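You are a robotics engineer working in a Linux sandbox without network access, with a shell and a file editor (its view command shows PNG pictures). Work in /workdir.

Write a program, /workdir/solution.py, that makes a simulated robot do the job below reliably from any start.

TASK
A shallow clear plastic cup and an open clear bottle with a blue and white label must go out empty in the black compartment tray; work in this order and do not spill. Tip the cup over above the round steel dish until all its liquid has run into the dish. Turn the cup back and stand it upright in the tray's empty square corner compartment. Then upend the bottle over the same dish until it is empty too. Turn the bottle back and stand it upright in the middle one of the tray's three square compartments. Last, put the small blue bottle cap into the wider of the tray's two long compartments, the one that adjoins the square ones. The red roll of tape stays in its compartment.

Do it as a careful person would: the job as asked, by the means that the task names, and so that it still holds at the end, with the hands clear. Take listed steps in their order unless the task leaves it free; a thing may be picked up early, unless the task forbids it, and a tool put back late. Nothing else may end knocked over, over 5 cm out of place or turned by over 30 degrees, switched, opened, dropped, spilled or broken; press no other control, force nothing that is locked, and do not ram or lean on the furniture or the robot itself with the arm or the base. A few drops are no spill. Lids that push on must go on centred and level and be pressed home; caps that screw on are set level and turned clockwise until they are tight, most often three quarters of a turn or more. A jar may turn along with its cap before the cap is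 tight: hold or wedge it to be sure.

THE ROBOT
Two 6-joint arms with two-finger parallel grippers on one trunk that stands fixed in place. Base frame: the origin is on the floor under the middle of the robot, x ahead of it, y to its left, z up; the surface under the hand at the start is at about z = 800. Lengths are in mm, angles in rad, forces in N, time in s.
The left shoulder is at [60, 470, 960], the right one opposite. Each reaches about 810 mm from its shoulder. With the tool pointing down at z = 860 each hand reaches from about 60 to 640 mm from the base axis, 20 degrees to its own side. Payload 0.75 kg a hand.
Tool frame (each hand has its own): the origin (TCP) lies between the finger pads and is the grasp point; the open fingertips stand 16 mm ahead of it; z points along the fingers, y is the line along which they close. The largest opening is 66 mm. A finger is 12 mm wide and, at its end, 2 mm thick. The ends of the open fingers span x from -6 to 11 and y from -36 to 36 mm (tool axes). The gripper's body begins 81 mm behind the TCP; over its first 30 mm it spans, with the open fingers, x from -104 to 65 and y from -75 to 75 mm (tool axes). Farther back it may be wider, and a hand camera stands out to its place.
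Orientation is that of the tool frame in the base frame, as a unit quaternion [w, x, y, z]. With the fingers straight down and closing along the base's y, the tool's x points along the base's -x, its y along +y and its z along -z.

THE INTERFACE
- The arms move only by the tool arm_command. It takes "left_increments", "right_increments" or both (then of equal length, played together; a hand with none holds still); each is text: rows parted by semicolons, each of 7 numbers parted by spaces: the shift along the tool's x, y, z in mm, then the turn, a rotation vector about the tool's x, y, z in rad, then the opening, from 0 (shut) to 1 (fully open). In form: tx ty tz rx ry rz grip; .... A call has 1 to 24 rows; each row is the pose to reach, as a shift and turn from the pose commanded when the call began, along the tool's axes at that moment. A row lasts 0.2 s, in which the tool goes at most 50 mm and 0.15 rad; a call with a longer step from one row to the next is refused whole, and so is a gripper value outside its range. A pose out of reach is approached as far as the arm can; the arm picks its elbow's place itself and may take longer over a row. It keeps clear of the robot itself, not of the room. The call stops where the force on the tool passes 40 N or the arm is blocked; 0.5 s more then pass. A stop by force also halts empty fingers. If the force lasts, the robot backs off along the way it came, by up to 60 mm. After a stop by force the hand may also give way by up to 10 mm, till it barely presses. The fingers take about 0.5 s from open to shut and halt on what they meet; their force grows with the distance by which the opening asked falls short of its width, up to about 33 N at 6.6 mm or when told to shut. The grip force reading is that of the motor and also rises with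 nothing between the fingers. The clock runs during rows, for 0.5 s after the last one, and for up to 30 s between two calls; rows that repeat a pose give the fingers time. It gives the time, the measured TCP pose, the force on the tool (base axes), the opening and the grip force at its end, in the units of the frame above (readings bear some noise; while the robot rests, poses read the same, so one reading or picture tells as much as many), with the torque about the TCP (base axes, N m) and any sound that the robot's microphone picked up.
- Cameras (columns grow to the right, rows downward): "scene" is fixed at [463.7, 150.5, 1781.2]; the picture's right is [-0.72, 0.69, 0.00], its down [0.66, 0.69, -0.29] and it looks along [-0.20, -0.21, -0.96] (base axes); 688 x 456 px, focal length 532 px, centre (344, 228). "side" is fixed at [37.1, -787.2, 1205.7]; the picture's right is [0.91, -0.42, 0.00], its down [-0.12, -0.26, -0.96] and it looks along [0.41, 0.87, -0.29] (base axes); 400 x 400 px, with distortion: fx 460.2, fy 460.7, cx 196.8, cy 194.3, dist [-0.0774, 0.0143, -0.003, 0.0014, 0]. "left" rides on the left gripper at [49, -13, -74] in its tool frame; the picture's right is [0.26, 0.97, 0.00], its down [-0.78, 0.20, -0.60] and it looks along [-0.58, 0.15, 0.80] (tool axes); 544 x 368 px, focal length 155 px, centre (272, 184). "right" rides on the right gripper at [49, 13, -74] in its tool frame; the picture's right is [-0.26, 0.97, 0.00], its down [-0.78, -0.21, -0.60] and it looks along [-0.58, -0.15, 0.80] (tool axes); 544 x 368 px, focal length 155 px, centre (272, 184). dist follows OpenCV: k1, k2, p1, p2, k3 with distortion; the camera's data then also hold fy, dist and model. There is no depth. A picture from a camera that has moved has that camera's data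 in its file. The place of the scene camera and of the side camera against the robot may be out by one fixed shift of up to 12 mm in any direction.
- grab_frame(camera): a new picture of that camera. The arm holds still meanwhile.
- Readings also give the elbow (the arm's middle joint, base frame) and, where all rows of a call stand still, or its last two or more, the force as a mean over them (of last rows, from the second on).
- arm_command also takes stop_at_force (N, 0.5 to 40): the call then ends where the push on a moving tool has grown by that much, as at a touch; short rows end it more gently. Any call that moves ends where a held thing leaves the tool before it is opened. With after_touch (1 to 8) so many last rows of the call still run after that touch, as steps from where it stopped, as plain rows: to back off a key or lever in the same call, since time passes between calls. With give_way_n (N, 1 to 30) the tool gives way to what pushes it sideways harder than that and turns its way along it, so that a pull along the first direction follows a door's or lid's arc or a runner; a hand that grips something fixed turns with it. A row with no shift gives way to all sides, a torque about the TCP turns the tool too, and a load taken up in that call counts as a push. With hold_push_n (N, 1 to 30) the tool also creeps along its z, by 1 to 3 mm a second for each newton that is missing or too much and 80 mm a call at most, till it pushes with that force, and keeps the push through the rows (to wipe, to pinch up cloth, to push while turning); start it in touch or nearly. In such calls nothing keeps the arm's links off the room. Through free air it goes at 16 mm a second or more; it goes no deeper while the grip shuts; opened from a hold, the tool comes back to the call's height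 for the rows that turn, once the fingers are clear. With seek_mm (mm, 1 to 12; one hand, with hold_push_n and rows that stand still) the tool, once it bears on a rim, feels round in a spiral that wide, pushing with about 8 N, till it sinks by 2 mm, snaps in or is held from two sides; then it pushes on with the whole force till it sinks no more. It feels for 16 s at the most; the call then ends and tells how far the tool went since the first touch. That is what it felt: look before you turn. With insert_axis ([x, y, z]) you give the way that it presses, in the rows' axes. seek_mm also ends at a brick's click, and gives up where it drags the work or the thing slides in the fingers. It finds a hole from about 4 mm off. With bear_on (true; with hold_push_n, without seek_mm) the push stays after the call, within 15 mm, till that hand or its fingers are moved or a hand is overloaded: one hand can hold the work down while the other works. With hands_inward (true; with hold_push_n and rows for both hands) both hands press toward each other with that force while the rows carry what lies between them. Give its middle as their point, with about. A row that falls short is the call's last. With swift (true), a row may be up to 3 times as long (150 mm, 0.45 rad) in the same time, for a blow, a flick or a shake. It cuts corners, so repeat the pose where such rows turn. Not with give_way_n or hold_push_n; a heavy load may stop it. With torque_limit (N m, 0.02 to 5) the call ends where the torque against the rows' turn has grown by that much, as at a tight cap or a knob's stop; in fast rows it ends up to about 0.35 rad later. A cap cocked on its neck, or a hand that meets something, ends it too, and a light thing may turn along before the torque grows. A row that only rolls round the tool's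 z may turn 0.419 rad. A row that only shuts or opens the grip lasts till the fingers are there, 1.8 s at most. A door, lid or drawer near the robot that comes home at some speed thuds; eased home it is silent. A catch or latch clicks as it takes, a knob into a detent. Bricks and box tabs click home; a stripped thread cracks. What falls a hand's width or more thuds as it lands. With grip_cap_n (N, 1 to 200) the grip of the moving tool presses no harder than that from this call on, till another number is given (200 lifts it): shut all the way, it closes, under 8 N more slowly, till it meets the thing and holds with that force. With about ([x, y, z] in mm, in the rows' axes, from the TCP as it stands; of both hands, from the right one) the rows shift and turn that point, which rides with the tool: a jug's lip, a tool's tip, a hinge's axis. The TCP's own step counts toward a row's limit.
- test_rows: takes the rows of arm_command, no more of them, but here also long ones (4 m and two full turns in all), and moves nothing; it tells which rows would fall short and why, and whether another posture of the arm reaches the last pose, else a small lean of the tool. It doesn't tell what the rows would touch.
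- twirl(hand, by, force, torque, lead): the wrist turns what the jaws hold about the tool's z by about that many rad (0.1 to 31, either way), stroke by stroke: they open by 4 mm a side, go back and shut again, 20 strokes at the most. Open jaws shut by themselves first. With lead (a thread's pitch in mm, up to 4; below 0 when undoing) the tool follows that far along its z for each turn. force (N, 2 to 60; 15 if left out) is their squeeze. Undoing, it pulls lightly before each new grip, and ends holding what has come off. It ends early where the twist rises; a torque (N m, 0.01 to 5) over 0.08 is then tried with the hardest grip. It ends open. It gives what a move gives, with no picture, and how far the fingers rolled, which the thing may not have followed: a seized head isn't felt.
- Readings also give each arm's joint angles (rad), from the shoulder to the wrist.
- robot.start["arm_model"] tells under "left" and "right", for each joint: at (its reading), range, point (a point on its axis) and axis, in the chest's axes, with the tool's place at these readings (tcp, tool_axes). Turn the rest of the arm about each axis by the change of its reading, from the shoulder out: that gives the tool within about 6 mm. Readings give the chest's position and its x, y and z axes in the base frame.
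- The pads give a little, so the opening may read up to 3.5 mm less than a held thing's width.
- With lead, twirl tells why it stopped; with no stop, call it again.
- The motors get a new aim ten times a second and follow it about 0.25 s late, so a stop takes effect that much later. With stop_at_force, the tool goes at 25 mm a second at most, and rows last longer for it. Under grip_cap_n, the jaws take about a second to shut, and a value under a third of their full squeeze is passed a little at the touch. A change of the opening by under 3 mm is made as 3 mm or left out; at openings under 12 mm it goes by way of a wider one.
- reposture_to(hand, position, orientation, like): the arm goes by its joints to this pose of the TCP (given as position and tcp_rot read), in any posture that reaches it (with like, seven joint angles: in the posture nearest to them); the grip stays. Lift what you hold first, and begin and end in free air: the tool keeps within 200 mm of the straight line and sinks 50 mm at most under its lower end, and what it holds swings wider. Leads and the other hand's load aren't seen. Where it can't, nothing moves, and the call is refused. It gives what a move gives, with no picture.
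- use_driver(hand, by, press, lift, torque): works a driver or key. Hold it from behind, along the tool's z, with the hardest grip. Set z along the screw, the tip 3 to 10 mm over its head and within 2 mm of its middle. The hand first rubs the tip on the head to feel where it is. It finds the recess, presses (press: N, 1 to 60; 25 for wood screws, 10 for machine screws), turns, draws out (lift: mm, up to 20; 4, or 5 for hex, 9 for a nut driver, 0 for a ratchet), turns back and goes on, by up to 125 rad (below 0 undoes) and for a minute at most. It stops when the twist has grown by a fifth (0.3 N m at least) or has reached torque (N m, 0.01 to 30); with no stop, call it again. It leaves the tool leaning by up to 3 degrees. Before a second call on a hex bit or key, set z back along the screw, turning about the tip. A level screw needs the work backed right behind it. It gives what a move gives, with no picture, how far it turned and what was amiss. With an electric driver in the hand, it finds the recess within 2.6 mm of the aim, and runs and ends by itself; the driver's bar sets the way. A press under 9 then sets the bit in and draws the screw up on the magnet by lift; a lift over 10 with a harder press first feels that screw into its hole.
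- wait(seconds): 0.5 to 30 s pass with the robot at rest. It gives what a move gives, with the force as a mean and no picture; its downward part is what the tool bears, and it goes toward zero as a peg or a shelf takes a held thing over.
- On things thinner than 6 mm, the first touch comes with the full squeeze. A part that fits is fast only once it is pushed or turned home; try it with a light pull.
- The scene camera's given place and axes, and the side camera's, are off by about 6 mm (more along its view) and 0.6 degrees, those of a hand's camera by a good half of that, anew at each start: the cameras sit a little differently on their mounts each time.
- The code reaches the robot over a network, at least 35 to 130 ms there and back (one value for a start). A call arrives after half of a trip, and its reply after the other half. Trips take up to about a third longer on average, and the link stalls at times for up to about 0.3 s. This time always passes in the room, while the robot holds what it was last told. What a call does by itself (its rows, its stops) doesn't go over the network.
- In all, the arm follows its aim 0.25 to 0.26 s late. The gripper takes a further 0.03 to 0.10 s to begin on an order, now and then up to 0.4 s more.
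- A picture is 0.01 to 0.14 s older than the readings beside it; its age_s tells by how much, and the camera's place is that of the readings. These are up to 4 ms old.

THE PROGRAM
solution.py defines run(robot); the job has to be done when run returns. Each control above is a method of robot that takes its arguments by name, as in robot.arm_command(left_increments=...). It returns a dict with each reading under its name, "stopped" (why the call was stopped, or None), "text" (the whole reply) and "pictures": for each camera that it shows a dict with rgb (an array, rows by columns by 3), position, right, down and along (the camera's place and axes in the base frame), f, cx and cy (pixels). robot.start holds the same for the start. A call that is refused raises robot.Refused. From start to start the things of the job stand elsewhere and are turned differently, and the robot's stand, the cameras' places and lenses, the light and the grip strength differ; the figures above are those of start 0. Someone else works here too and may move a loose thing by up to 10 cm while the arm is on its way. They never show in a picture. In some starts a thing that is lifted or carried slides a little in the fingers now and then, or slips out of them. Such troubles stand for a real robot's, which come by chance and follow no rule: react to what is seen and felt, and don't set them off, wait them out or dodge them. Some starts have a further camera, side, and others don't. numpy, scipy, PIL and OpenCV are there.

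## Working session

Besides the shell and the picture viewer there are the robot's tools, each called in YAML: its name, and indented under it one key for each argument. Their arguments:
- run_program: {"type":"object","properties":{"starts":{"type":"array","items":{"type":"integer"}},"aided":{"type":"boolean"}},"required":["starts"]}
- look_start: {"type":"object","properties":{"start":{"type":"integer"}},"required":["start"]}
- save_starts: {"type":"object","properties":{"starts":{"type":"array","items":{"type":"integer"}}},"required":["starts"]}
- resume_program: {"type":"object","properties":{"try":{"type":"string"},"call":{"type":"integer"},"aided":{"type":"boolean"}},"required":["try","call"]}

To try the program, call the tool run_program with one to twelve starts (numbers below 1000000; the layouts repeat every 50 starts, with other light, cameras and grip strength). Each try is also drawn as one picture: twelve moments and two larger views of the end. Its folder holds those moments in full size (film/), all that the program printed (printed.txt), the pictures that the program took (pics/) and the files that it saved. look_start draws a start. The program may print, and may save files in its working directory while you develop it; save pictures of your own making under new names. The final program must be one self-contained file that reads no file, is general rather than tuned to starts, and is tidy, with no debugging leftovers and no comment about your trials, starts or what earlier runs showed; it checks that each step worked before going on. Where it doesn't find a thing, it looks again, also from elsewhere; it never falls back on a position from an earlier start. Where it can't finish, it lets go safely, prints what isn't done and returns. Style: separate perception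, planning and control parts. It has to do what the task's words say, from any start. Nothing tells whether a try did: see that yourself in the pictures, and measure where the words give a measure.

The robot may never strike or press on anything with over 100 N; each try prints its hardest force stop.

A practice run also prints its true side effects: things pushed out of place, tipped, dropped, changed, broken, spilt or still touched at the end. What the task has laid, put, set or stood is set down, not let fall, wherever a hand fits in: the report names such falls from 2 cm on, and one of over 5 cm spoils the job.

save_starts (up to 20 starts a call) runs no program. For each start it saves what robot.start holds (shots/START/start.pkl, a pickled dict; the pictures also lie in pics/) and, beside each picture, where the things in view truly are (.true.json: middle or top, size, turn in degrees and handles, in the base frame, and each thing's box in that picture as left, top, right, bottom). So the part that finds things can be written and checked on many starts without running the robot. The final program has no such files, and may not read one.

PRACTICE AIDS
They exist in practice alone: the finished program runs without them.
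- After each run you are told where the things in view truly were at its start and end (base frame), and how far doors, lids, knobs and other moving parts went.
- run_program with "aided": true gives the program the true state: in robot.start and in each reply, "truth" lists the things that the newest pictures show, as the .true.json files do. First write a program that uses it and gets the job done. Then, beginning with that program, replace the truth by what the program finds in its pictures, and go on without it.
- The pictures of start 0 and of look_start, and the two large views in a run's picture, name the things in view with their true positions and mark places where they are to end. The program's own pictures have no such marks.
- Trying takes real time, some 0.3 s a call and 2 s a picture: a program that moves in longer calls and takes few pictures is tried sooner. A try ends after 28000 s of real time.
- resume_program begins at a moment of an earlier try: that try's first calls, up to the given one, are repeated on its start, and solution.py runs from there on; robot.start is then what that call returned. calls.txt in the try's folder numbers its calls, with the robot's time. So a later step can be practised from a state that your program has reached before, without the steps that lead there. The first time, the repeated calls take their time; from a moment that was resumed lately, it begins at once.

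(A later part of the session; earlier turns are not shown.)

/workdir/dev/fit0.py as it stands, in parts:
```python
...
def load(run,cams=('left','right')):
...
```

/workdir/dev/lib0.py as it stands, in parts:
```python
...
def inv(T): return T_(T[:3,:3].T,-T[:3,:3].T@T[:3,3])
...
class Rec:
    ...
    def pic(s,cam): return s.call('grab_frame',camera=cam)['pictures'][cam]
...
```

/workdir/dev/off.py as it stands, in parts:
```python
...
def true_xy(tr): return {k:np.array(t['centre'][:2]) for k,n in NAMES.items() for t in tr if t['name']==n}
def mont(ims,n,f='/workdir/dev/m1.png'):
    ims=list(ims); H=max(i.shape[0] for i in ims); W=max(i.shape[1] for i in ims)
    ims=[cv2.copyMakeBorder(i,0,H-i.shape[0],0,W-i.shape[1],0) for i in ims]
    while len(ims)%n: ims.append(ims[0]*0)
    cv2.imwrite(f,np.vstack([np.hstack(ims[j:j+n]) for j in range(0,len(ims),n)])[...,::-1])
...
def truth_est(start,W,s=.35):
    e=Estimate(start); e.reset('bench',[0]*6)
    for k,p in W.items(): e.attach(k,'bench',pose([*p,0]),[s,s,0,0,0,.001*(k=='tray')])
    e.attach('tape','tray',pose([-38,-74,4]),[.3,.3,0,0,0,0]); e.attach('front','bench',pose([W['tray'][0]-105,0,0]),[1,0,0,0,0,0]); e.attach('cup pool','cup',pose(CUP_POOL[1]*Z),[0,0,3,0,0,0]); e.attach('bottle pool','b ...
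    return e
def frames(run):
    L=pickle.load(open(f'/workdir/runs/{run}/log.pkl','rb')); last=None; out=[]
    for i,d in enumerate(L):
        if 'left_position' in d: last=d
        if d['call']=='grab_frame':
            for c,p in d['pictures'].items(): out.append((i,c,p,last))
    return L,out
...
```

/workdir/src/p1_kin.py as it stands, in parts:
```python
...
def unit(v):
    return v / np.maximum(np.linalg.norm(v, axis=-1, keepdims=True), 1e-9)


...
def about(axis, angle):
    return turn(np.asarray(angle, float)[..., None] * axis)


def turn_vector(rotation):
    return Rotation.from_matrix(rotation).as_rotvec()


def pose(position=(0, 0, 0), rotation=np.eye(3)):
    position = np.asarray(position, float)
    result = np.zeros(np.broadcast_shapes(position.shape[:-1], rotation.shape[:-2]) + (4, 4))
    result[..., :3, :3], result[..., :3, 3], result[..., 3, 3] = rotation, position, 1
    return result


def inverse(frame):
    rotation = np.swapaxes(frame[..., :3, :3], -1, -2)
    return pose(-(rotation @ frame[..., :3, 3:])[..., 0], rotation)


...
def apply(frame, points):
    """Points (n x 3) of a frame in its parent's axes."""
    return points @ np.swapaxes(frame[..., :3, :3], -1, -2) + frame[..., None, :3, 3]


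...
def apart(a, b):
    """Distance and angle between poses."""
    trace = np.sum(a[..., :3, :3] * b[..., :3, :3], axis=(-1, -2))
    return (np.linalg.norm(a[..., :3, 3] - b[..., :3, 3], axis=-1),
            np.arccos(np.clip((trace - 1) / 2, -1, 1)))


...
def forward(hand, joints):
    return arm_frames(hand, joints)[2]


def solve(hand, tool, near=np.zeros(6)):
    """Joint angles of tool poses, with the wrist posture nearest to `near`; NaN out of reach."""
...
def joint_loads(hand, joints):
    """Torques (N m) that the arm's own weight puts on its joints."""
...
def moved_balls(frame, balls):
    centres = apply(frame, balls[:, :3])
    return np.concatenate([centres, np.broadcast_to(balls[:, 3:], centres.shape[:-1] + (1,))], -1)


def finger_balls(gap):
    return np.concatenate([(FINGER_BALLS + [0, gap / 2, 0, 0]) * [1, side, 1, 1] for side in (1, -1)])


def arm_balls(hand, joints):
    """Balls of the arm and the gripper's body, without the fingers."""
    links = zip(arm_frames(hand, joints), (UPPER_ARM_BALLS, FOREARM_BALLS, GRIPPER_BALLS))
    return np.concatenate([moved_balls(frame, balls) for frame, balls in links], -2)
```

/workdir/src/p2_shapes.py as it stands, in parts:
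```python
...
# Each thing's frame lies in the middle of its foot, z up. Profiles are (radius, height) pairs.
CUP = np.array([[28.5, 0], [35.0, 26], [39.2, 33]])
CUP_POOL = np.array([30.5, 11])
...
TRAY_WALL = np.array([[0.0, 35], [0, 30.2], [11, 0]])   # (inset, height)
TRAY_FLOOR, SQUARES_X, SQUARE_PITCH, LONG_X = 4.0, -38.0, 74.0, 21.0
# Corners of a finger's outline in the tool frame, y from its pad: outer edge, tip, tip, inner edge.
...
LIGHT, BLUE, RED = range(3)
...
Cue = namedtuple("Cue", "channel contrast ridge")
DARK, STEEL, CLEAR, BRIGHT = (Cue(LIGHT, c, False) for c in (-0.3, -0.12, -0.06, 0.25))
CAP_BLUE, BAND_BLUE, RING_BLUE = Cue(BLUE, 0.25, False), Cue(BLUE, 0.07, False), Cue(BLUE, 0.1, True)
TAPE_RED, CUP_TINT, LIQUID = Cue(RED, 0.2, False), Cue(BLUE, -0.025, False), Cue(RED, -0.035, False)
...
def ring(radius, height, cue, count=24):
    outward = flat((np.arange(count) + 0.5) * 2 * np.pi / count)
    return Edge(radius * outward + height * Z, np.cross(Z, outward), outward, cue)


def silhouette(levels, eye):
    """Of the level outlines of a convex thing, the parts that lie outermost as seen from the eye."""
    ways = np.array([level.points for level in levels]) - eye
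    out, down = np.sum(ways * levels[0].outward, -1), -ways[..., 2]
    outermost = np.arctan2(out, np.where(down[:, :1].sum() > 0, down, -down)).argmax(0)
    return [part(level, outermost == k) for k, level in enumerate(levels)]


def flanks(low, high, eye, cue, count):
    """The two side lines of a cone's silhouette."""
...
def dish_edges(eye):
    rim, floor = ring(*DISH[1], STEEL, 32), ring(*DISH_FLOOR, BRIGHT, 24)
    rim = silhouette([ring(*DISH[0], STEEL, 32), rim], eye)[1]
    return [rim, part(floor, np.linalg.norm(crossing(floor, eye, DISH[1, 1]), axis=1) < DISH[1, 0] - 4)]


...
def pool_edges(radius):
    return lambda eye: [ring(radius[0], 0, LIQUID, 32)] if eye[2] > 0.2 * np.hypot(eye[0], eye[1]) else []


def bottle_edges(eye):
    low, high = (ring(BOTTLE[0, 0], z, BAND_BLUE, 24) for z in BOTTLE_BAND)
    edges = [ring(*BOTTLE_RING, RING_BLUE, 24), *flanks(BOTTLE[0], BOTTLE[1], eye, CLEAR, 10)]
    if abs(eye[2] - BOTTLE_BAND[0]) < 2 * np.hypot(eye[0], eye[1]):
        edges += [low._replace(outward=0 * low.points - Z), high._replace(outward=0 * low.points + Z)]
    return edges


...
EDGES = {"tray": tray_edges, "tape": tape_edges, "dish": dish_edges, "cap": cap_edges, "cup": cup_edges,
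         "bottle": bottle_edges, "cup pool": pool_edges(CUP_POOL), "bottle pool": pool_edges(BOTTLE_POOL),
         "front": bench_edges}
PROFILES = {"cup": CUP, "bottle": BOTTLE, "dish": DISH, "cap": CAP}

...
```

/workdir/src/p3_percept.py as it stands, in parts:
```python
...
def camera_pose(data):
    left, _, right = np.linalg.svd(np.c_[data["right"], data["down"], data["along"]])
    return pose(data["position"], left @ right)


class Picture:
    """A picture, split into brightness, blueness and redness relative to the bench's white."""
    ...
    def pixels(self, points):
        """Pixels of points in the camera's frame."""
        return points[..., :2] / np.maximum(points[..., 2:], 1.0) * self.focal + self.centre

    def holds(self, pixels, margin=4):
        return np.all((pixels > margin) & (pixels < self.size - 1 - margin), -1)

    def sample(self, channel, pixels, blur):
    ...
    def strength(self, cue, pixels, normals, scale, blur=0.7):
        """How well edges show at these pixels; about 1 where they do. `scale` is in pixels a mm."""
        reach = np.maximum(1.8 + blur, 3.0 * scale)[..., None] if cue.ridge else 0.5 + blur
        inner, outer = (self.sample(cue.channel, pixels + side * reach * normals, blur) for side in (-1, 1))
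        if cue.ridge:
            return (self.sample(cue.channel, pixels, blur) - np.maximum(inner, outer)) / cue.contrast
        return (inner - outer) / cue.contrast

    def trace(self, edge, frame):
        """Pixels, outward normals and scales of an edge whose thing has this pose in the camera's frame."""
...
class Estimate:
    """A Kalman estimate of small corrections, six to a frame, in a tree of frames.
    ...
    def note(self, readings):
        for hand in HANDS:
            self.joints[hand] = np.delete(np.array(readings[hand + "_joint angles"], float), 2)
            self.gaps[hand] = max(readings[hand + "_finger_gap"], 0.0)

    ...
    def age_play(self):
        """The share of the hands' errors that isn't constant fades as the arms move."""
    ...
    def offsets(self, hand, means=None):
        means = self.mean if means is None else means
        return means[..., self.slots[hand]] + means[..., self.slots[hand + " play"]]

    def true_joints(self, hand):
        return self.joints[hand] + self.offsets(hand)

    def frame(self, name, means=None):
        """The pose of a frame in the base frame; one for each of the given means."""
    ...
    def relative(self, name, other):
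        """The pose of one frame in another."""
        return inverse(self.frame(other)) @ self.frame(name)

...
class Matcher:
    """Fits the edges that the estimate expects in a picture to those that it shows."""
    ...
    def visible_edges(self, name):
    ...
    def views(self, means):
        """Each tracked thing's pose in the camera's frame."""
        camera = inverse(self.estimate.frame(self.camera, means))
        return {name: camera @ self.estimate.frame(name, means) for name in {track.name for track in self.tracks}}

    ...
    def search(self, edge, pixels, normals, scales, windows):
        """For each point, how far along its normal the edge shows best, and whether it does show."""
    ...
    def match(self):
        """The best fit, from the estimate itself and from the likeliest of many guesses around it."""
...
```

```bash
cd /workdir/dev; cat > calib.py <<'E'
from off import *
import copy
ALL=('tray','tape','dish','cap','cup','cup pool','bottle','bottle pool','front')
FLEX=np.zeros(6)
def init(run,stop=999):
    L,F=frames(run); e=truth_est(L[0],true_xy(L[0]['truth'])); F=[f for f in F if f[1]!='side' and f[0]<=stop]
    pics={f[0]:Picture(f[1],f[2]) for f in F}
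    for h in HANDS:
        best=None
        for i,c,p,r in F:
            if c!=h or r[h+'_finger_gap']<60: continue
            e.note(r); res=Matcher(e,pics[i],[h]).match()
            if best is None or res.score>best.score: best=res
        if best: e.mean,e.covariance=best.mean,best.covariance
    prior=truth_est(L[0],true_xy(L[0]['truth']))
    out=[]
    for i,c,p,r in F:
        e.note(r); e.age_play(); res=Matcher(e,pics[i],[*ALL]+([c] if c in HANDS and e.gaps[c]>15 else [])).match(); e.mean,e.covariance=res.mean,res.covariance
        out.append(dict(i=i,c=c,r=r,p=p,off=e.offsets(c) if c in HANDS else np.zeros(6)))
    for x in out: x['play']=x['off']-e.mean[e.slots[x['c']]] if x['c'] in HANDS else np.zeros(6)
    return dict(e=e,P=np.diag(prior.covariance).copy(),F=out,run=run)
if __name__=='__main__':
    D=[init('005_start6'),init('004_start0',52),init('004_start4'),init('004_start6')]
    pickle.dump([dict(d,e=d['e'].__dict__) for d in D],open('cal0.pkl','wb'))
    for d in D:
        e=d['e']
        for h in HANDS: print(np.degrees(e.mean[e.slots[h]]),e.mean[e.slots[h+' camera']])
E
time python calib.py
cat > calib2.py <<'E'
from off import *
ALL=('tray','tape','dish','cap','cup','cup pool','bottle','bottle pool','front')
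D=pickle.load(open(sys.argv[1],'rb'))
for d in D:
    e=Estimate.__new__(Estimate); e.__dict__=d['e']; d['e']=e
    for x in d['F']: x['pic']=Picture(x['c'],x['p'])
FLEX=np.zeros(6)
G=[('cup',CUP,[(0,0)]),('cup',CUP,[(1,0)]),('cup',CUP,[(2,0)]),('cup',CUP,[(2,1)]),('cup pool',CUP_POOL,[0]),('bottle',BOTTLE,[(0,0),(1,0)]),('bottle',BOTTLE_RING,[0]),('bottle',BOTTLE_RING,[1]),('bottle',BOTTLE_BAND,[0]),('bottle',BOTTLE_BAND,[1]),('bottle pool',BOTTLE_POOL,[0]),
 ('dish',DISH,[(1,0)]),('dish',DISH,[(1,1)]),('dish',DISH_FLOOR,[0]),('dish',DISH_FLOOR,[1]),('cap',CAP,[(0,0)]),('cap',CAP,[(1,0)]),('cap',CAP,[(0,1)]),('cap',CAP,[(1,1)]),('tape',TAPE,[(0,0),(1,0)]),('tape',TAPE,[(1,1)]),('tape',TAPE_HOLE,[0]),
 ('tray',TRAY,[0]),('tray',TRAY,[1]),('tray',TRAY,[2]),('tray',TRAY_WALL,[(0,1)]),('tray',TRAY_WALL,[(1,1)]),('tray',TRAY_WALL,[(2,0)])]
G+=[('finger',FINGER,[k]) for k in [(0,0),(1,0),(1,1),(1,2),(2,0),(2,1),(3,1)]]*0
G+=[('flex',FLEX,[j]) for j in (1,2,3,4)]
GS=np.array([.004 if g[0]=='flex' else 2 for g in G]); g=np.zeros(len(G))
def bump(k,v):
    for ix in G[k][2]: G[k][1][ix]+=v
PLAY=np.array([2,2,2,3,3,3])*1e-3
for it,win in enumerate((4,3,3,2,2,2)):
    n=len(D[0]['e'].mean); N=len(G)+n*len(D); H=np.zeros((N,N)); b=np.zeros(N); back=[]; stat={}
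    H[range(len(G)),range(len(G))]=1/GS**2; b[:len(G)]=-g/GS**2
    for ri,d in enumerate(D):
        e=d['e']; o=len(G)+ri*n
        for h in HANDS: e.mean[e.slots[h+' play']]=0
        H[range(o,o+n),range(o,o+n)]+=1/d['P']; b[o:o+n]-=e.mean/d['P']
        for x in d['F']:
            c=x['c']; e.note(x['r']); tau=np.zeros(6)
            if c in HANDS: tau=joint_loads(c,e.joints[c])-[0,6,3.5,0,.4,0]; ps=e.slots[c+' play']; e.mean[ps]=x['play']+FLEX*tau
            m=Matcher(e,x['pic'],[*ALL]+([c] if c in HANDS and e.gaps[c]>15 else []))
            step=np.sqrt(d['P'])*1e-3; views=m.views(e.mean+np.r_[np.zeros((1,n)),np.diag(step)]); J=[];R=[];Wt=[]
            pert={}
            for k in range(len(G)):
                if G[k][0] in views: bump(k,1e-4); pert[k]=m.visible_edges(G[k][0]); bump(k,-1e-4)
            cnt={}
            for name,edge in m.tracks:
                ix=cnt[name]=cnt.get(name,-1)+1
                u,nr,s=x['pic'].trace(edge,views[name][0]); Jm=np.sum((x['pic'].pixels(apply(views[name][1:],edge.points))-u)*nr,-1).T/step
                Jg=np.zeros((len(u),len(G)))
                for k in pert:
                    if G[k][0]==name and ix<len(pert[k]) and len(pert[k][ix].points)==len(u): Jg[:,k]=np.clip(np.sum((x['pic'].pixels(apply(views[name][0],pert[k][ix].points))-u)*nr,-1)/1e-4,-20,20)
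                noise=np.hypot(.5,.4*s); miss,ok=m.search(edge,u,nr,s,np.maximum(win,3*noise))
                Jp=Jm[:,ps] if c in HANDS else np.zeros((len(u),6))
                if c in HANDS:
                    Jm[:,ps]=0
                    for k in range(len(G)):
                        if G[k][0]=='flex': Jg[:,k]=Jp[:,G[k][2][0]]*tau[G[k][2][0]]
                J.append(np.c_[Jg,Jm,Jp]); R.append(miss); Wt.append(ok/(noise**2+miss**2))
                stat.setdefault((name,edge.cue),[]).append(np.c_[ok&(np.abs(miss)<1.6*noise),np.where(ok,miss,np.nan),x['pic'].strength(edge.cue,u,nr,s)])
            if c in HANDS: e.mean[ps]=0
            if not J: continue
            J=np.concatenate(J);R=np.concatenate(R);Wt=np.concatenate(Wt)
            A=J.T@(J*Wt[:,None]); a=J.T@(Wt*R); A[-6:,-6:]+=np.diag(1/PLAY**2); a[-6:]-=x['play']/PLAY**2
            K=np.linalg.inv(A[-6:,-6:]); ix=np.r_[:len(G),o:o+n]
            H[np.ix_(ix,ix)]+=A[:-6,:-6]-A[:-6,-6:]@K@A[-6:,:-6]; b[ix]+=a[:-6]-A[:-6,-6:]@K@a[-6:]; back.append((x,ix,K,A[-6:,:-6],a[-6:]))
    dx=np.linalg.solve(H,b)*1.3
    for k in range(len(G)): bump(k,dx[k])
    g+=dx[:len(G)]
    for ri,d in enumerate(D): d['e'].mean+=dx[len(G)+ri*n:][:n]
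    for x,ix,K,B,a in back: x['play']=x['play']+K@(a-B@dx[ix])
for nm in 'CUP CUP_POOL BOTTLE BOTTLE_RING BOTTLE_BAND BOTTLE_POOL DISH DISH_FLOOR CAP TAPE TAPE_HOLE TRAY TRAY_WALL'.split(): print(nm,globals()[nm].round(1).tolist())
print('flex',FLEX*1e3,'play rms',np.std([x['play'] for d in D for x in d['F'] if x['c'] in HANDS],0)*1e3)
for (nm,cue),v in stat.items():
    v=np.concatenate(v); print(nm,tuple(cue),len(v),'in %.2f miss %.2f mad %.2f str %.2f'%(v[:,0].mean(),np.nanmedian(v[:,1]),np.nanmedian(np.abs(v[:,1])),np.median(v[:,2])))
for d in D:
    e=d['e']
    for h in HANDS: print(np.degrees(e.mean[e.slots[h]]),e.mean[e.slots[h+' camera']]*[1,1,1,1e3,1e3,1e3])
    print('pools',e.mean[e.slots['cup pool']][2]+CUP_POOL[1],e.mean[e.slots['bottle pool']][2]+BOTTLE_POOL[1],'scene',e.mean[e.slots['scene camera']]*[1,1,1,1e3,1e3,1e3],'front',e.mean[e.slots['front']][0])
    for x in d['F']: del x['pic']
pickle.dump([dict(d,e=d['e'].__dict__) for d in D],open('cal1.pkl','wb'))
E
time python calib2.py cal0.pkl
```

```text
[-0.23 -0.45  0.92  1.5  -2.26 -0.84] [ 3.6   3.15  6.42  0.    0.01 -0.  ]
[ 0.37  0.01  0.26 -1.09 -0.8  -1.48] [ 2.48 -1.79  1.01  0.   -0.    0.  ]
[ 0.58 -0.79  1.21 -0.51 -1.7   8.44] [-1.61  2.31 -2.2  -0.01 -0.   -0.  ]
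[0. 0. 0. 0. 0. 0.] [0. 0. 0. 0. 0. 0.]
[-0.6  -0.52  0.64  0.54  0.13 -3.38] [-1.83  1.57 -4.8  -0.   -0.   -0.  ]
[-0.6  -0.15 -0.2   1.3   0.46 -3.57] [ 1.26 -1.4  -2.31 -0.   -0.   -0.  ]
[-0.09 -0.88  0.78  1.48 -1.49 -0.37] [ 3.7   2.81  6.44 -0.    0.01 -0.  ]
[ 0.5   0.2  -0.04 -1.34 -0.39 -1.46] [ 2.39 -1.83  0.72  0.   -0.    0.  ]
CUP [[31.6, 0.0], [38.7, 26.0], [40.4, 31.4]]
CUP_POOL [31.6, 11.0]
BOTTLE [[27.1, 3.0], [27.1, 97.0], [11.3, 129.0], [10.5, 148.0]]
BOTTLE_RING [12.0, 131.0]
BOTTLE_BAND [77.6, 88.9]
BOTTLE_POOL [26.8, 17.0]
DISH [[37.5, 0.0], [44.8, 33.0]]
DISH_FLOOR [33.7, 6.4]
CAP [[13.8, 0.6], [13.0, 14.1]]
TAPE [[31.6, 0.0], [31.6, 19.5]]
TAPE_HOLE [20.0]
TRAY [84.6, 119.8, 16.6]
TRAY_WALL [[0.0, 32.4], [0.0, 31.6], [11.1, 0.0]]
flex [ 0.    0.63  0.64 -0.48 -0.52  0.  ] play rms [1.17 1.31 1.02 1.96 1.63 1.22]
tray (0, -0.3, False) 4688 in 0.94 miss -0.03 mad 0.15 str 1.53
tape (2, 0.2, False) 1610 in 0.91 miss 0.11 mad 0.29 str 1.06
dish (0, -0.12, False) 1440 in 0.77 miss -0.05 mad 0.30 str 2.08
dish (0, 0.25, False) 1012 in 0.90 miss 0.01 mad 0.20 str 1.37
cap (0, -0.3, False) 427 in 0.94 miss -0.04 mad 0.24 str 1.14
cap (1, 0.25, False) 408 in 0.98 miss -0.05 mad 0.17 str 0.95
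cup (1, -0.025, False) 1270 in 0.90 miss -0.02 mad 0.24 str 1.15
cup pool (2, -0.035, False) 735 in 0.71 miss 0.03 mad 0.28 str 0.93
bottle (1, 0.1, True) 1019 in 0.72 miss -0.12 mad 0.30 str 0.93
bottle (0, -0.06, False) 901 in 0.55 miss -0.38 mad 0.58 str 1.80
bottle pool (2, -0.035, False) 1476 in 0.47 miss -0.03 mad 0.51 str 0.39
left (0, -0.3, False) 2772 in 0.74 miss -0.04 mad 0.14 str 1.25
right (0, -0.3, False) 1080 in 0.69 miss -0.01 mad 0.09 str 1.23
front (0, 0.25, False) 898 in 0.89 miss 0.04 mad 0.16 str 1.37
bottle (1, 0.07, False) 1630 in 0.40 miss 0.03 mad 0.34 str 0.32
[-0.21 -0.75  0.95  1.38 -1.69 -0.61] [ 3.29  3.23  6.37  2.84 13.31  0.12]
[ 0.27  0.11  0.36 -0.64 -0.86 -1.77] [ 2.45 -1.82  0.86  1.71 -1.95  1.57]
pools 9.301433532128293 14.077298643074414 scene [-1.15 -0.04  7.22 -1.15 -1.98 -4.2 ] front 0.07404230805920681
[ 0.49 -0.47  0.72 -0.34 -1.38  8.43] [-1.52  2.71 -2.27 -1.58 -1.05 -1.66]
[0. 0. 0. 0. 0. 0.] [0. 0. 0. 0. 0. 0.]
pools 8.552900252238524 14.597826209285305 scene [  2.44   3.15 -13.26  -2.86   9.73  -0.57] front -0.5529975556809793
[-0.59 -0.17  0.15  0.55  0.5  -3.33] [-1.8   1.62 -4.87 -0.71 -4.05 -3.65]
[-0.64 -0.03  0.01  1.43  0.21 -3.7 ] [ 1.28 -1.44 -2.26 -0.25 -1.2  -0.23]
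pools 10.04184112726479 14.325684033774227 scene [ 5.6  -1.47  1.7   4.67 -5.53  5.3 ] front -0.01320176592250519
[-0.13 -0.65  0.63  1.6  -1.44 -0.4 ] [ 3.68  2.89  6.48 -0.39  9.   -0.7 ]
[ 0.32  0.47 -0.07 -1.05 -0.43 -1.67] [ 2.26 -1.91  0.75  1.16  0.16  1.45]
pools 9.191923461979544 12.930177803653311 scene [ 0.59  1.    4.55 -0.42 -3.18 -5.52] front -0.22164212677926928
real	1m2.201s
user	1m56.115s
sys	0m0.539s

real	1m13.095s
user	2m7.358s
sys	0m0.845s
```

```bash
cd /workdir; python - <<'E'
s=open('src/p2_shapes.py').read()
a=s.index('CUP = np.array'); b=s.index('TRAY_FLOOR,')
s=s[:a]+'''CUP = np.array([[30.5, 0], [36.5, 26], [40.2, 31.8]])
CUP_POOL = np.array([31.4, 9.5])
BOTTLE = np.array([[27.3, 3], [27.3, 97], [11.3, 129], [10.5, 148]])
BOTTLE_RING = np.array([12.0, 131])
BOTTLE_BAND = np.array([77.6, 89])
BOTTLE_POOL = np.array([26.8, 14])
DISH = np.array([[37.5, 0], [44.8, 33.3]])
DISH_FLOOR = np.array([33.8, 6])
CAP = np.array([[13.8, 0.5], [13.2, 14.5]])
TAPE = np.array([[31.6, 0], [31.6, 19.5]])
TAPE_HOLE = np.array([20.0])
# The tray's y runs along its long side, its x from the square compartments to the long ones.
TRAY = np.array([84.6, 119.8, 16.6])          # half width, half length, corner radius
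TRAY_WALL = np.array([[0.0, 32], [11, 0]])    # (inset, height)
'''+s[b:]
open('src/p2_shapes.py','w').write(s)
E
cd dev; cat > d1.py <<'E'
from off import *
ims=[]
for s in range(0,40):
    st=pickle.load(open(f'../shots/{s}/start.pkl','rb'))
    import json
    tr=json.load(open(glob.glob(f'../shots/{s}/pics/*scene.true.json')[0]))
    if s==0: print(type(tr), (tr.keys() if isinstance(tr,dict) else tr[0]))
    tr=tr if isinstance(tr,list) else tr['things']
    W=true_xy(tr); p=st['pictures']['scene']; pic=Picture('scene',p); cam=camera_pose(p)
    for k,z in (('cup',15),('bottle',70)):
        if k in W and len(ims)<64:
            u=pic.pixels(apply(inverse(cam),np.array([[*W[k],800+z]])))[0]
            ims.append(cv2.resize(cv2.getRectSubPix(p['rgb'],(60,60),tuple(map(float,u))),None,fx=3,fy=3,interpolation=cv2.INTER_CUBIC))
mont(ims,8)
E
python d1.py
```

```text
<class 'dict'> dict_keys(['time_s', 'things'])
```

View /workdir/dev/m1.png

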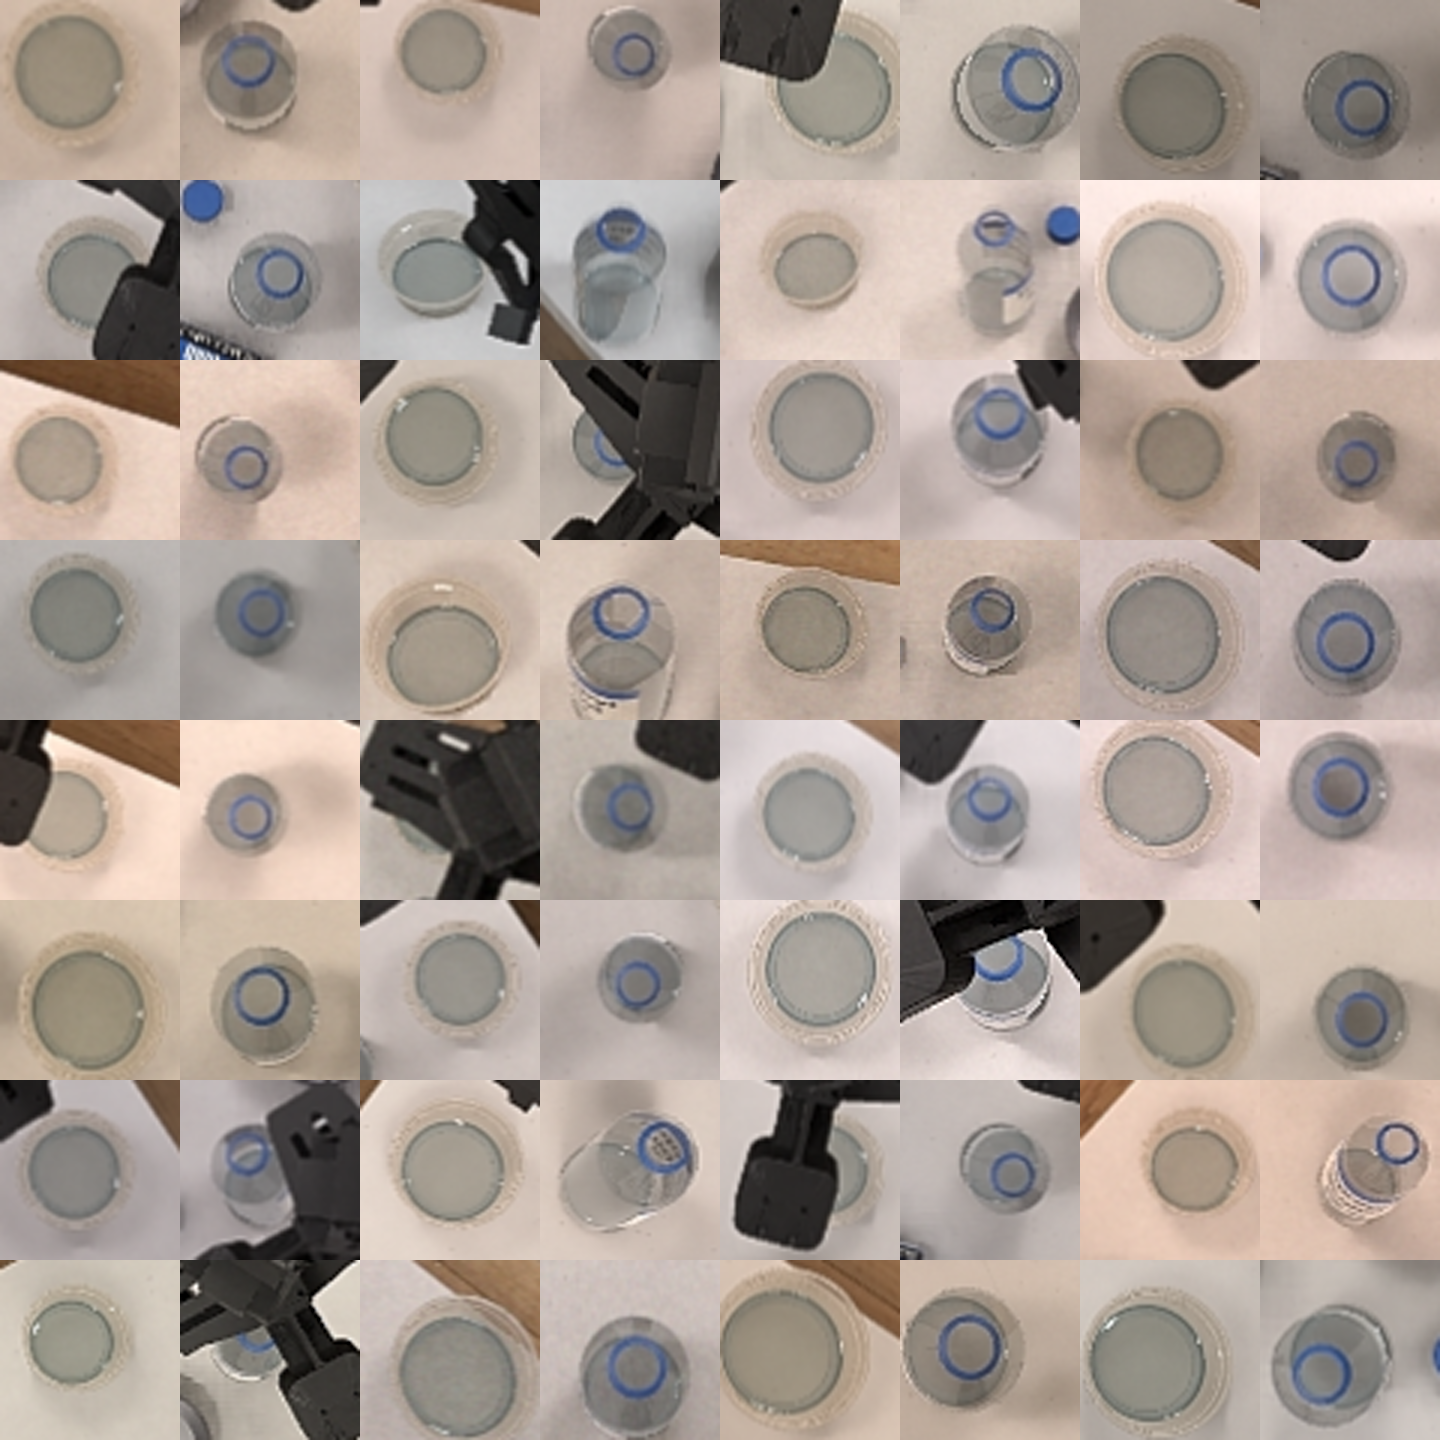

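```bash
cd /workdir; python - <<'E'
s=open('src/p2_shapes.py').read()
s=s.replace('''    edges = [ring(*BOTTLE_RING, RING_BLUE, 24), *flanks(BOTTLE[0], BOTTLE[1], eye, CLEAR, 10)]
''','''    shoulder = silhouette([ring(*level, CLEAR, 16) for level in BOTTLE[:3]], eye)[1]
    edges = [ring(*BOTTLE_RING, RING_BLUE, 32), *flanks(BOTTLE[0], BOTTLE[1], eye, CLEAR, 8)]
    if eye[2] > BOTTLE[-1, 1]:
        edges.append(shoulder)
''').replace("ring(BOTTLE[0, 0], z, BAND_BLUE, 24)","ring(BOTTLE[0, 0], z, BAND_BLUE, 12)").replace("[ring(radius[0], 0, LIQUID, 32)] if eye[2] > 0.2 * np.hypot(eye[0], eye[1])","[ring(radius[0], 0, LIQUID, 24)] if eye[2] > 0.3 * np.hypot(eye[0], eye[1])")
s=s.replace('''PROFILES = {''','''POOLS = {"cup": CUP_POOL, "bottle": BOTTLE_POOL}
PROFILES = {''')
open('src/p2_shapes.py','w').write(s)
E
cat > src/p4_find.py <<'E'


# ======================================================================================
# Perception: finding things anywhere on the bench
# ======================================================================================

WORK_AREA = np.array([[170.0, -450], [690, 560]])
Sighting = namedtuple("Sighting", "frame quality")


def template(name, eye):
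    """The edges of a thing that stands on the bench, with those of its liquid."""
    edges = EDGES[name](eye)
    if name in POOLS:
        level = POOLS[name][1] * Z
        edges = edges + [edge._replace(points=edge.points + level) for edge in EDGES[name + " pool"](eye - level)]
    return [edge for edge in edges if len(edge.points)]


def template_scores(picture, edges, views, blur):
    """Mean strength of the edges at each of these poses in the camera's frame."""
    strengths = []
    for edge in edges:
        pixels, normals, scales = picture.trace(edge, views)
        strengths.append(picture.strength(edge.cue, pixels, normals, scales, blur) * picture.holds(pixels))
    return np.clip(np.concatenate(strengths, -1), -0.5, 1).mean(-1)


def square_grid(half, step):
    line = np.arange(-half + step / 2, half, step)
    return np.stack(np.meshgrid(line, line, [0]), -1).reshape(-1, 3)


def sightings(estimate, picture, name, height=0.0, area=WORK_AREA, count=4):
    """The places on the bench that look most like a round thing, the best first."""
    camera = estimate.relative(picture.camera + " camera", "bench")
    view, found = inverse(camera), []

    def best_near(centre, half, step, blur):
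        places = centre + square_grid(half, step)
        scores = template_scores(picture, template(name, camera[:3, 3] - centre), view @ pose(places), blur)
        return Sighting(pose(places[scores.argmax()]), scores.max())

    for x, y in itertools.product(*(np.arange(low + 24, high + 24, 48) for low, high in area.T)):
        centre = apply(view, np.array([[x, y, height]]))[0]
        if centre[2] > 30 and picture.holds(picture.pixels(centre), -30):
            found.append(best_near(np.array([x, y, height]), 24, 4, 1.2))
    found.sort(key=lambda sighting: -sighting.quality)
    found = [best_near(sighting.frame[:3, 3], 4, 0.8, 0.7) for sighting in found[:count]]
    return sorted(found, key=lambda sighting: -sighting.quality)


def tray_sighting(estimate, picture):
    """The tray, found by swinging it round the roll of tape, and the end of it that holds the tape."""
    camera = estimate.relative(picture.camera + " camera", "bench")
    best, best_end = Sighting(None, -1), 0
    for tape, end in itertools.product(sightings(estimate, picture, "tape", TRAY_FLOOR, count=2), (-1, 1)):
        for heading in np.arange(0, 2 * np.pi, 0.2):
            swings = pose(tape.frame[:3, 3] - TRAY_FLOOR * Z, about(Z, heading + np.linspace(0, 0.18, 10)))
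            frames = swings @ pose([-SQUARES_X, -end * SQUARE_PITCH, 0])
            edges = template("tray", (inverse(frames[5]) @ camera)[:3, 3])
            scores = (template_scores(picture, edges, inverse(camera) @ frames, 1.5) + tape.quality) / 2
            if scores.max() > best.quality:
                best, best_end = Sighting(frames[scores.argmax()], scores.max()), end
    return best, best_end
E
cd dev; cat > d2.py <<'E'
from off import *
import json
res={}
for s in range(int(sys.argv[1]),40,2):
    st=pickle.load(open(f'../shots/{s}/start.pkl','rb'))
    W=true_xy(json.load(open(glob.glob(f'../shots/{s}/pics/*scene.true.json')[0]))['things'])
    e=Estimate(st); pic=Picture('scene',st['pictures']['scene']); t=time.time(); line=f'{s:2d}'
    b,end=tray_sighting(e,pic); line+=' tray %.2f %3.0f %d %2.0f|'%(b.quality,np.linalg.norm(b.frame[:2,3]-W['tray']),end,np.degrees(turn_vector(b.frame[:3,:3])[2]))
    for k in ('dish','cap','cup','bottle'):
        f=sightings(e,pic,k); d=[np.linalg.norm(x.frame[:2,3]-W[k]) if k in W else 999 for x in f]
        line+=' %s %.2f %.2f|'%(k[:3],max([x.quality for x,v in zip(f,d) if v<35]+[0]),max([x.quality for x,v in zip(f,d) if v>=35]+[0]))
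    print(line,'%.0fs'%(time.time()-t))
E
export OMP_NUM_THREADS=1 OPENBLAS_NUM_THREADS=1; python d2.py 0 > d0.txt & python d2.py 1 > d1.txt; wait; sort -n d0.txt d1.txt
```

```text
 0 tray 0.74  12 -1  1| dis 0.75 0.54| cap 0.75 0.59| cup 0.96 0.44| bot 0.79 0.25| 4s
 1 tray 0.86  25 -1 -0| dis 0.68 0.75| cap 0.86 0.70| cup 0.81 0.39| bot 0.79 0.36| 5s
 2 tray 0.89  15 -1  1| dis 0.76 0.54| cap 0.79 0.63| cup 0.75 0.39| bot 0.79 0.34| 4s
 3 tray 0.93   8 -1  1| dis 0.47 0.65| cap 0.82 0.65| cup 0.97 0.00| bot 0.89 0.27| 5s
 4 tray 0.95   7 -1  1| dis 0.86 0.62| cap 0.93 0.66| cup 0.70 0.37| bot 0.90 0.30| 4s
 5 tray 0.90   5 -1  0| dis 0.76 0.53| cap 1.00 0.66| cup 0.68 0.39| bot 0.76 0.26| 5s
 6 tray 0.75   5 -1  1| dis 0.99 0.59| cap 0.99 0.53| cup 0.78 0.43| bot 0.63 0.31| 5s
 7 tray 0.90   7 -1 -0| dis 0.82 0.64| cap 0.76 0.65| cup 0.98 0.40| bot 0.86 0.33| 4s
 8 tray 0.97  22 -1  0| dis 0.85 0.69| cap 0.93 0.69| cup 0.96 0.40| bot 0.82 0.33| 4s
 9 tray 0.21 270 1 -112| dis 0.82 0.43| cap 0.87 0.55| cup 0.99 0.33| bot 0.38 0.29| 4s
10 tray 0.70  13 -1 -0| dis 0.73 0.44| cap 0.88 0.66| cup 0.99 0.34| bot 0.83 0.40| 4s
11 tray 0.54   9 -1  1| dis 0.84 0.53| cap 0.84 0.60| cup 0.91 0.45| bot 0.85 0.38| 5s
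12 tray 0.85  14 -1  0| dis 0.87 0.79| cap 0.84 0.67| cup 0.98 0.40| bot 0.91 0.39| 4s
13 tray 0.86  13 -1  0| dis 0.96 0.55| cap 1.00 0.55| cup 0.85 0.40| bot 0.68 0.30| 5s
14 tray 0.94  10 -1 -0| dis 0.74 0.68| cap 0.94 0.65| cup 0.66 0.46| bot 0.81 0.43| 4s
15 tray 0.49   5 -1 -0| dis 0.66 0.42| cap 0.90 0.49| cup 1.00 0.32| bot 0.91 0.31| 4s
16 tray 0.97  15 -1 -0| dis 0.72 0.77| cap 0.87 0.69| cup 0.73 0.38| bot 0.83 0.33| 4s
17 tray 0.90   8 -1  0| dis 0.86 0.74| cap 0.82 0.69| cup 0.00 0.41| bot 0.87 0.35| 2s
18 tray 0.16 268 -1 -159| dis 0.49 0.44| cap 0.88 0.50| cup 0.98 0.38| bot 0.83 0.38| 4s
19 tray 0.19 390 -1 -70| dis 0.34 0.45| cap 0.83 0.51| cup 1.00 0.31| bot 0.88 0.29| 2s
20 tray 0.93   1 -1 -0| dis 0.73 0.76| cap 0.83 0.64| cup 0.96 0.00| bot 0.88 0.29| 4s
21 tray 0.88  10 -1 -0| dis 0.81 0.78| cap 0.79 0.66| cup 0.99 0.36| bot 0.89 0.32| 2s
22 tray 0.63  12 -1 -0| dis 0.00 0.53| cap 0.89 0.54| cup 0.98 0.37| bot 0.53 0.31| 3s
23 tray 0.93  14 -1  1| dis 0.70 0.73| cap 0.78 0.63| cup 0.97 0.38| bot 0.79 0.29| 2s
24 tray 0.65  11 -1  1| dis 0.70 0.44| cap 0.85 0.69| cup 0.99 0.36| bot 0.69 0.34| 4s
25 tray 0.87   3 -1 -1| dis 0.83 0.51| cap 0.97 0.53| cup 0.96 0.32| bot 0.69 0.36| 2s
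26 tray 0.90  13 -1  2| dis 0.84 0.65| cap 0.92 0.70| cup 0.48 0.36| bot 0.87 0.34| 4s
27 tray 0.90  18 -1 -0| dis 0.50 0.57| cap 1.00 0.76| cup 0.79 0.37| bot 0.69 0.41| 2s
28 tray 0.90  19 -1  1| dis 0.85 0.65| cap 0.96 0.63| cup 0.95 0.38| bot 0.00 0.36| 4s
29 tray 0.90  11 -1  1| dis 0.62 0.64| cap 0.83 0.63| cup 0.71 0.39| bot 0.92 0.26| 2s
30 tray 0.89  15 -1 -1| dis 0.79 0.72| cap 0.74 0.60| cup 0.82 0.37| bot 0.87 0.24| 3s
31 tray 0.49  13 -1 -0| dis 0.60 0.36| cap 0.87 0.52| cup 1.00 0.36| bot 0.88 0.30| 3s
32 tray 0.89   9 -1 -0| dis 0.63 0.78| cap 0.91 0.67| cup 0.99 0.43| bot 0.90 0.36| 4s
33 tray 0.88   3 -1 -1| dis 0.48 0.52| cap 0.98 0.58| cup 0.80 0.36| bot 0.72 0.32| 4s
34 tray 0.15 296 -1 62| dis 0.83 0.40| cap 0.70 0.50| cup 0.67 0.34| bot 0.91 0.26| 4s
35 tray 0.83  11 -1 -0| dis 0.45 0.55| cap 0.99 0.61| cup 0.57 0.34| bot 0.74 0.28| 4s
36 tray 0.95   8 -1  1| dis 0.85 0.78| cap 0.82 0.69| cup 0.97 0.41| bot 0.87 0.33| 4s
37 tray 0.99   4 -1 -1| dis 0.00 0.55| cap 1.00 0.62| cup 0.86 0.39| bot 0.66 0.35| 4s
38 tray 0.91   4 -1  0| dis 0.93 0.73| cap 0.99 0.65| cup 0.79 0.41| bot 0.82 0.41| 4s
39 tray 0.71   7 -1  0| dis 0.69 0.47| cap 0.81 0.62| cup 0.86 0.42| bot 0.91 0.30| 4s
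```

```bash
cd /workdir/dev; cat > d1.py <<'E'
from off import *
import json
ims=[]
for s in range(0,40):
    st=pickle.load(open(f'../shots/{s}/start.pkl','rb'))
    W=true_xy(json.load(open(glob.glob(f'../shots/{s}/pics/*scene.true.json')[0]))['things']); p=st['pictures']['scene']; pic=Picture('scene',p); cam=camera_pose(p)
    for k,z in (('dish',15),):
        if k in W:
            u=pic.pixels(apply(inverse(cam),np.array([[*W[k],800+z]])))[0]
            im=cv2.resize(cv2.getRectSubPix(p['rgb'],(75,75),tuple(map(float,u))),None,fx=2,fy=2,interpolation=cv2.INTER_CUBIC); cv2.putText(im,str(s),(3,14),0,.5,(255,0,0)); ims.append(im)
mont(ims,10)
E
python d1.py
```

```text
(no output)
```

View /workdir/dev/m1.png

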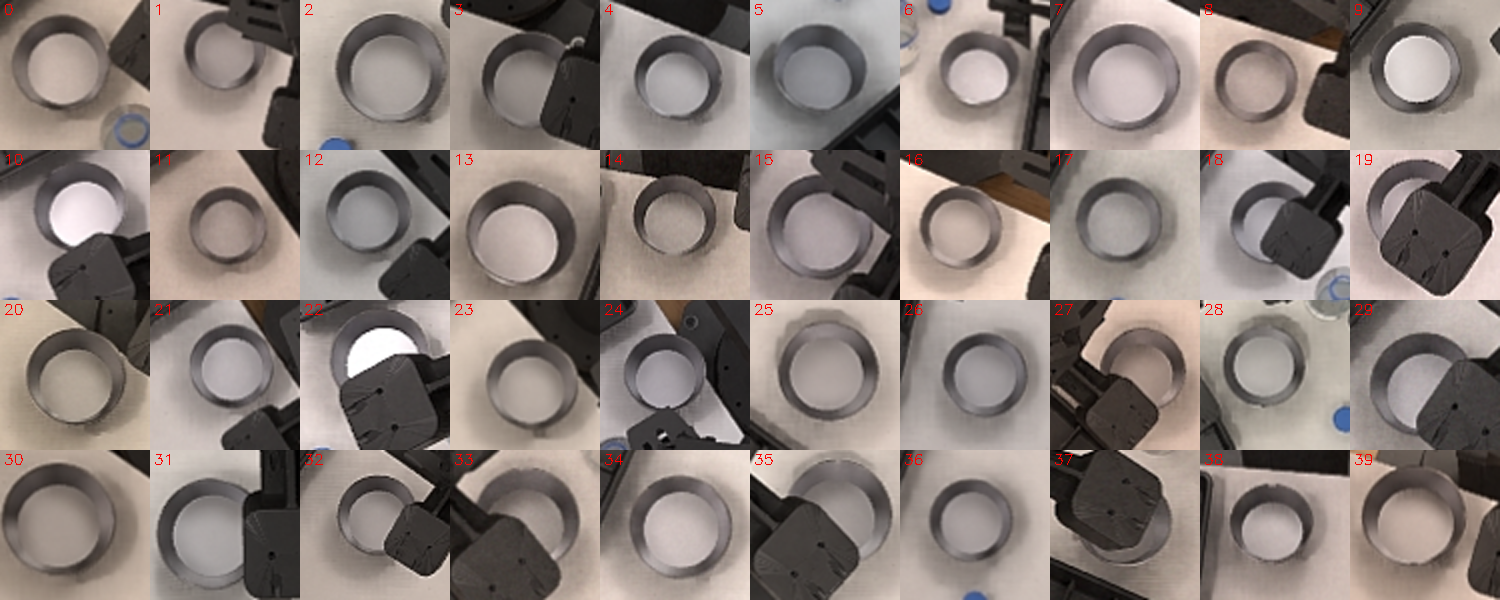

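```bash
cd /workdir; python - <<'E'
s=open('src/p2_shapes.py').read()
s=s.replace('''DARK, STEEL, CLEAR, BRIGHT = (Cue(LIGHT, c, False) for c in (-0.3, -0.12, -0.06, 0.25))''','''DARK, STEEL, CLEAR, SHEEN, BRIGHT = (Cue(LIGHT, c, False) for c in (-0.3, -0.12, -0.06, 0.12, 0.25))''').replace("ring(*DISH_FLOOR, BRIGHT, 24)","ring(*DISH_FLOOR, SHEEN, 24)")
s+='''# Colours that a thing has to show: (radius, height) of a ring on or round it, channel, least and most value.
TONES = {"cap": [((7, 15), BLUE, 0.15, 1.5), ((7, 15), RED, -1, -0.08), ((24, 12), BLUE, -0.3, 0.1)],
         "dish": [((38, 26), LIGHT, 0.25, 1.0), ((38, 26), RED, -0.08, 0.08), ((38, 26), BLUE, -0.08, 0.1),
                  ((15, 26), LIGHT, 0.3, 2.5)]}
'''
open('src/p2_shapes.py','w').write(s)
s=open('src/p4_find.py').read()
s=s.replace('''def square_grid''','''def tone_scores(picture, name, views):
    """The share of the thing's telling colours that shows at each of these poses."""
    shares = np.ones(len(views))
    for level, channel, low, high in TONES.get(name, ()):
        values = picture.sample(channel, picture.pixels(apply(views, ring(*level, None, 8).points)), 0.7)
        shares *= np.minimum(1.25 * np.mean((values > low) & (values < high), -1), 1)
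    return shares


def square_grid''')
s=s.replace('''        scores = template_scores(picture, template(name, camera[:3, 3] - centre), view @ pose(places), blur)
''','''        views = view @ pose(places)
        scores = template_scores(picture, template(name, camera[:3, 3] - centre), views, blur)
        scores *= tone_scores(picture, name, views)
''')
open('src/p4_find.py','w').write(s)
E
cd dev; sed -i "s/for k in ('dish','cap','cup','bottle')/for k in ('dish','cap')/" d2.py; export OMP_NUM_THREADS=1 OPENBLAS_NUM_THREADS=1; python d2.py 0 > d0.txt & python d2.py 1 > d1.txt; wait; sort -n d0.txt d1.txt | cut -d'|' -f2,3 | paste - - - -
```

```text
 dis 0.81 0.31| cap 0.75 0.32	 dis 0.74 0.38| cap 0.86 0.56	 dis 0.83 0.37| cap 0.79 0.39	 dis 0.53 0.30| cap 0.82 0.48
 dis 0.92 0.34| cap 0.93 0.40	 dis 0.83 0.59| cap 1.00 0.38	 dis 0.99 0.57| cap 0.99 0.41	 dis 0.86 0.35| cap 0.76 0.22
 dis 0.91 0.33| cap 0.93 0.51	 dis 0.85 0.42| cap 0.87 0.46	 dis 0.75 0.48| cap 0.88 0.25	 dis 0.88 0.35| cap 0.84 0.58
 dis 0.92 0.43| cap 0.84 0.48	 dis 0.99 0.54| cap 1.00 0.49	 dis 0.82 0.37| cap 0.94 0.59	 dis 0.70 0.37| cap 0.90 0.34
 dis 0.80 0.32| cap 0.87 0.54	 dis 0.93 0.35| cap 0.82 0.48	 dis 0.51 0.40| cap 0.88 0.46	 dis 0.40 0.39| cap 0.83 0.39
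 dis 0.78 0.39| cap 0.83 0.49	 dis 0.87 0.38| cap 0.79 0.49	 dis 0.49 0.40| cap 0.89 0.38	 dis 0.77 0.36| cap 0.78 0.40
 dis 0.75 0.41| cap 0.85 0.33	 dis 0.87 0.43| cap 0.97 0.43	 dis 0.90 0.33| cap 0.92 0.48	 dis 0.55 0.49| cap 1.00 0.61
 dis 0.90 0.46| cap 0.96 0.54	 dis 0.65 0.43| cap 0.83 0.27	 dis 0.81 0.00| cap 0.74 0.51	 dis 0.66 0.28| cap 0.87 0.43
 dis 0.68 0.42| cap 0.91 0.56	 dis 0.51 0.48| cap 0.98 0.52	 dis 0.89 0.33| cap 0.70 0.44	 dis 0.50 0.42| cap 0.99 0.50
 dis 0.92 0.26| cap 0.82 0.49	 dis 0.00 0.46| cap 1.00 0.61	 dis 0.97 0.37| cap 0.99 0.61	 dis 0.76 0.34| cap 0.81 0.34
```

```bash
cd /workdir/dev; cat > k1.py <<'E'
from off import *
rng=np.random.default_rng(0)
q=rng.uniform(JOINT_LOW,JOINT_HIGH,(2000,6))
for h in HANDS:
    T=forward(h,q); s=solve(h,T,q); ok=np.abs(s-q).max(1)<1e-6; print(h,ok.mean(), np.nanmax(apart(forward(h,s),T)[0]))
rows=[]
for run in ('004_start0','004_start4','004_start6','005_start6'):
    L,F=frames(run)
    for d in L:
        if 'qcmd' in d and not d['stopped']:
            h,qa,qb=d['qcmd']; r=np.delete(d[h+'_joint angles'],2)
            if np.abs(r-qb).max()<0.1: rows.append(np.r_[r-qb,np.sign(qb-qa)*(np.abs(qb-qa)>0.06),joint_loads(h,r)])
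R=np.array(rows); print(len(R))
for j in range(6):
    k=R[:,6+j]!=0; y=R[k,j]*1e3; s=R[k,6+j]; t=R[k,12+j]
    A=np.c_[np.ones(k.sum()),t,-s,-s*np.abs(t)]; c=np.linalg.lstsq(A,y,rcond=1e-6)[0]; print(j,k.sum(),c,np.std(y-A@c).round(2),t.min().round(1),t.max().round(1))
o=pickle.load(open('o5.pkl','rb')); by={x['i']:x for x in o}
D=pickle.load(open('cal1.pkl','rb'))[0]; e=Estimate.__new__(Estimate); e.__dict__=D['e']
ims=[]
L,F=frames('005_start6')
for i,c,p,r in F:
    if i in (48,49,54,55,51):
        e.note(r); cam=e.frame('right camera') if c=='right' else camera_pose(p); z=2 if c=='side' else 1.45
        im=cv2.resize(p['rgb'],None,fx=z,fy=z,interpolation=cv2.INTER_CUBIC); im=np.uint8(255*(im/255.)**0.6)
        B=np.r_[arm_balls('left',e.true_joints('left')),moved_balls(e.frame('left'),finger_balls(e.gaps['left']))]
        H,W=im.shape[:2]; uu,vv=np.meshgrid(np.arange(W),np.arange(H)); rays=unit(np.stack([((uu+.5)/z-p['cx'])/p['f'],((vv+.5)/z-p['cy'])/p['f'],0*uu+1.],-1))
        C=apply(inverse(cam),B[:,:3]); m=np.zeros((H,W),np.uint8)
        for cc,b in zip(C,B): d=rays@cc; m|=(d>0)&(cc@cc-d*d<b[3]**2)
        cs,_=cv2.findContours(m,cv2.RETR_LIST,cv2.CHAIN_APPROX_NONE); cv2.drawContours(im,cs,-1,(255,0,0),1); ims.append(im[:540,:790])
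mont(ims[:2]+ims[3:],2)
E
python k1.py
```

```text
left 0.784 1.4869091031362306e-11
right 0.784 1.4869091031362306e-11
114
0 83 [0.06 0.   3.24 0.  ] 2.07 -0.0 -0.0
1 98 [ 1.11  3.81 10.36  1.2 ] 6.15 2.5 8.7
2 94 [-20.68   6.77 -17.1    6.57] 11.88 2.2 3.8
3 68 [ 0.77 19.77  1.83  1.99] 3.65 -0.4 0.5
4 99 [ 1.39  6.25  3.15 -0.13] 6.64 -0.4 0.6
5 92 [-1.03 20.23  3.64 13.35] 4.15 -0.1 0.1
```

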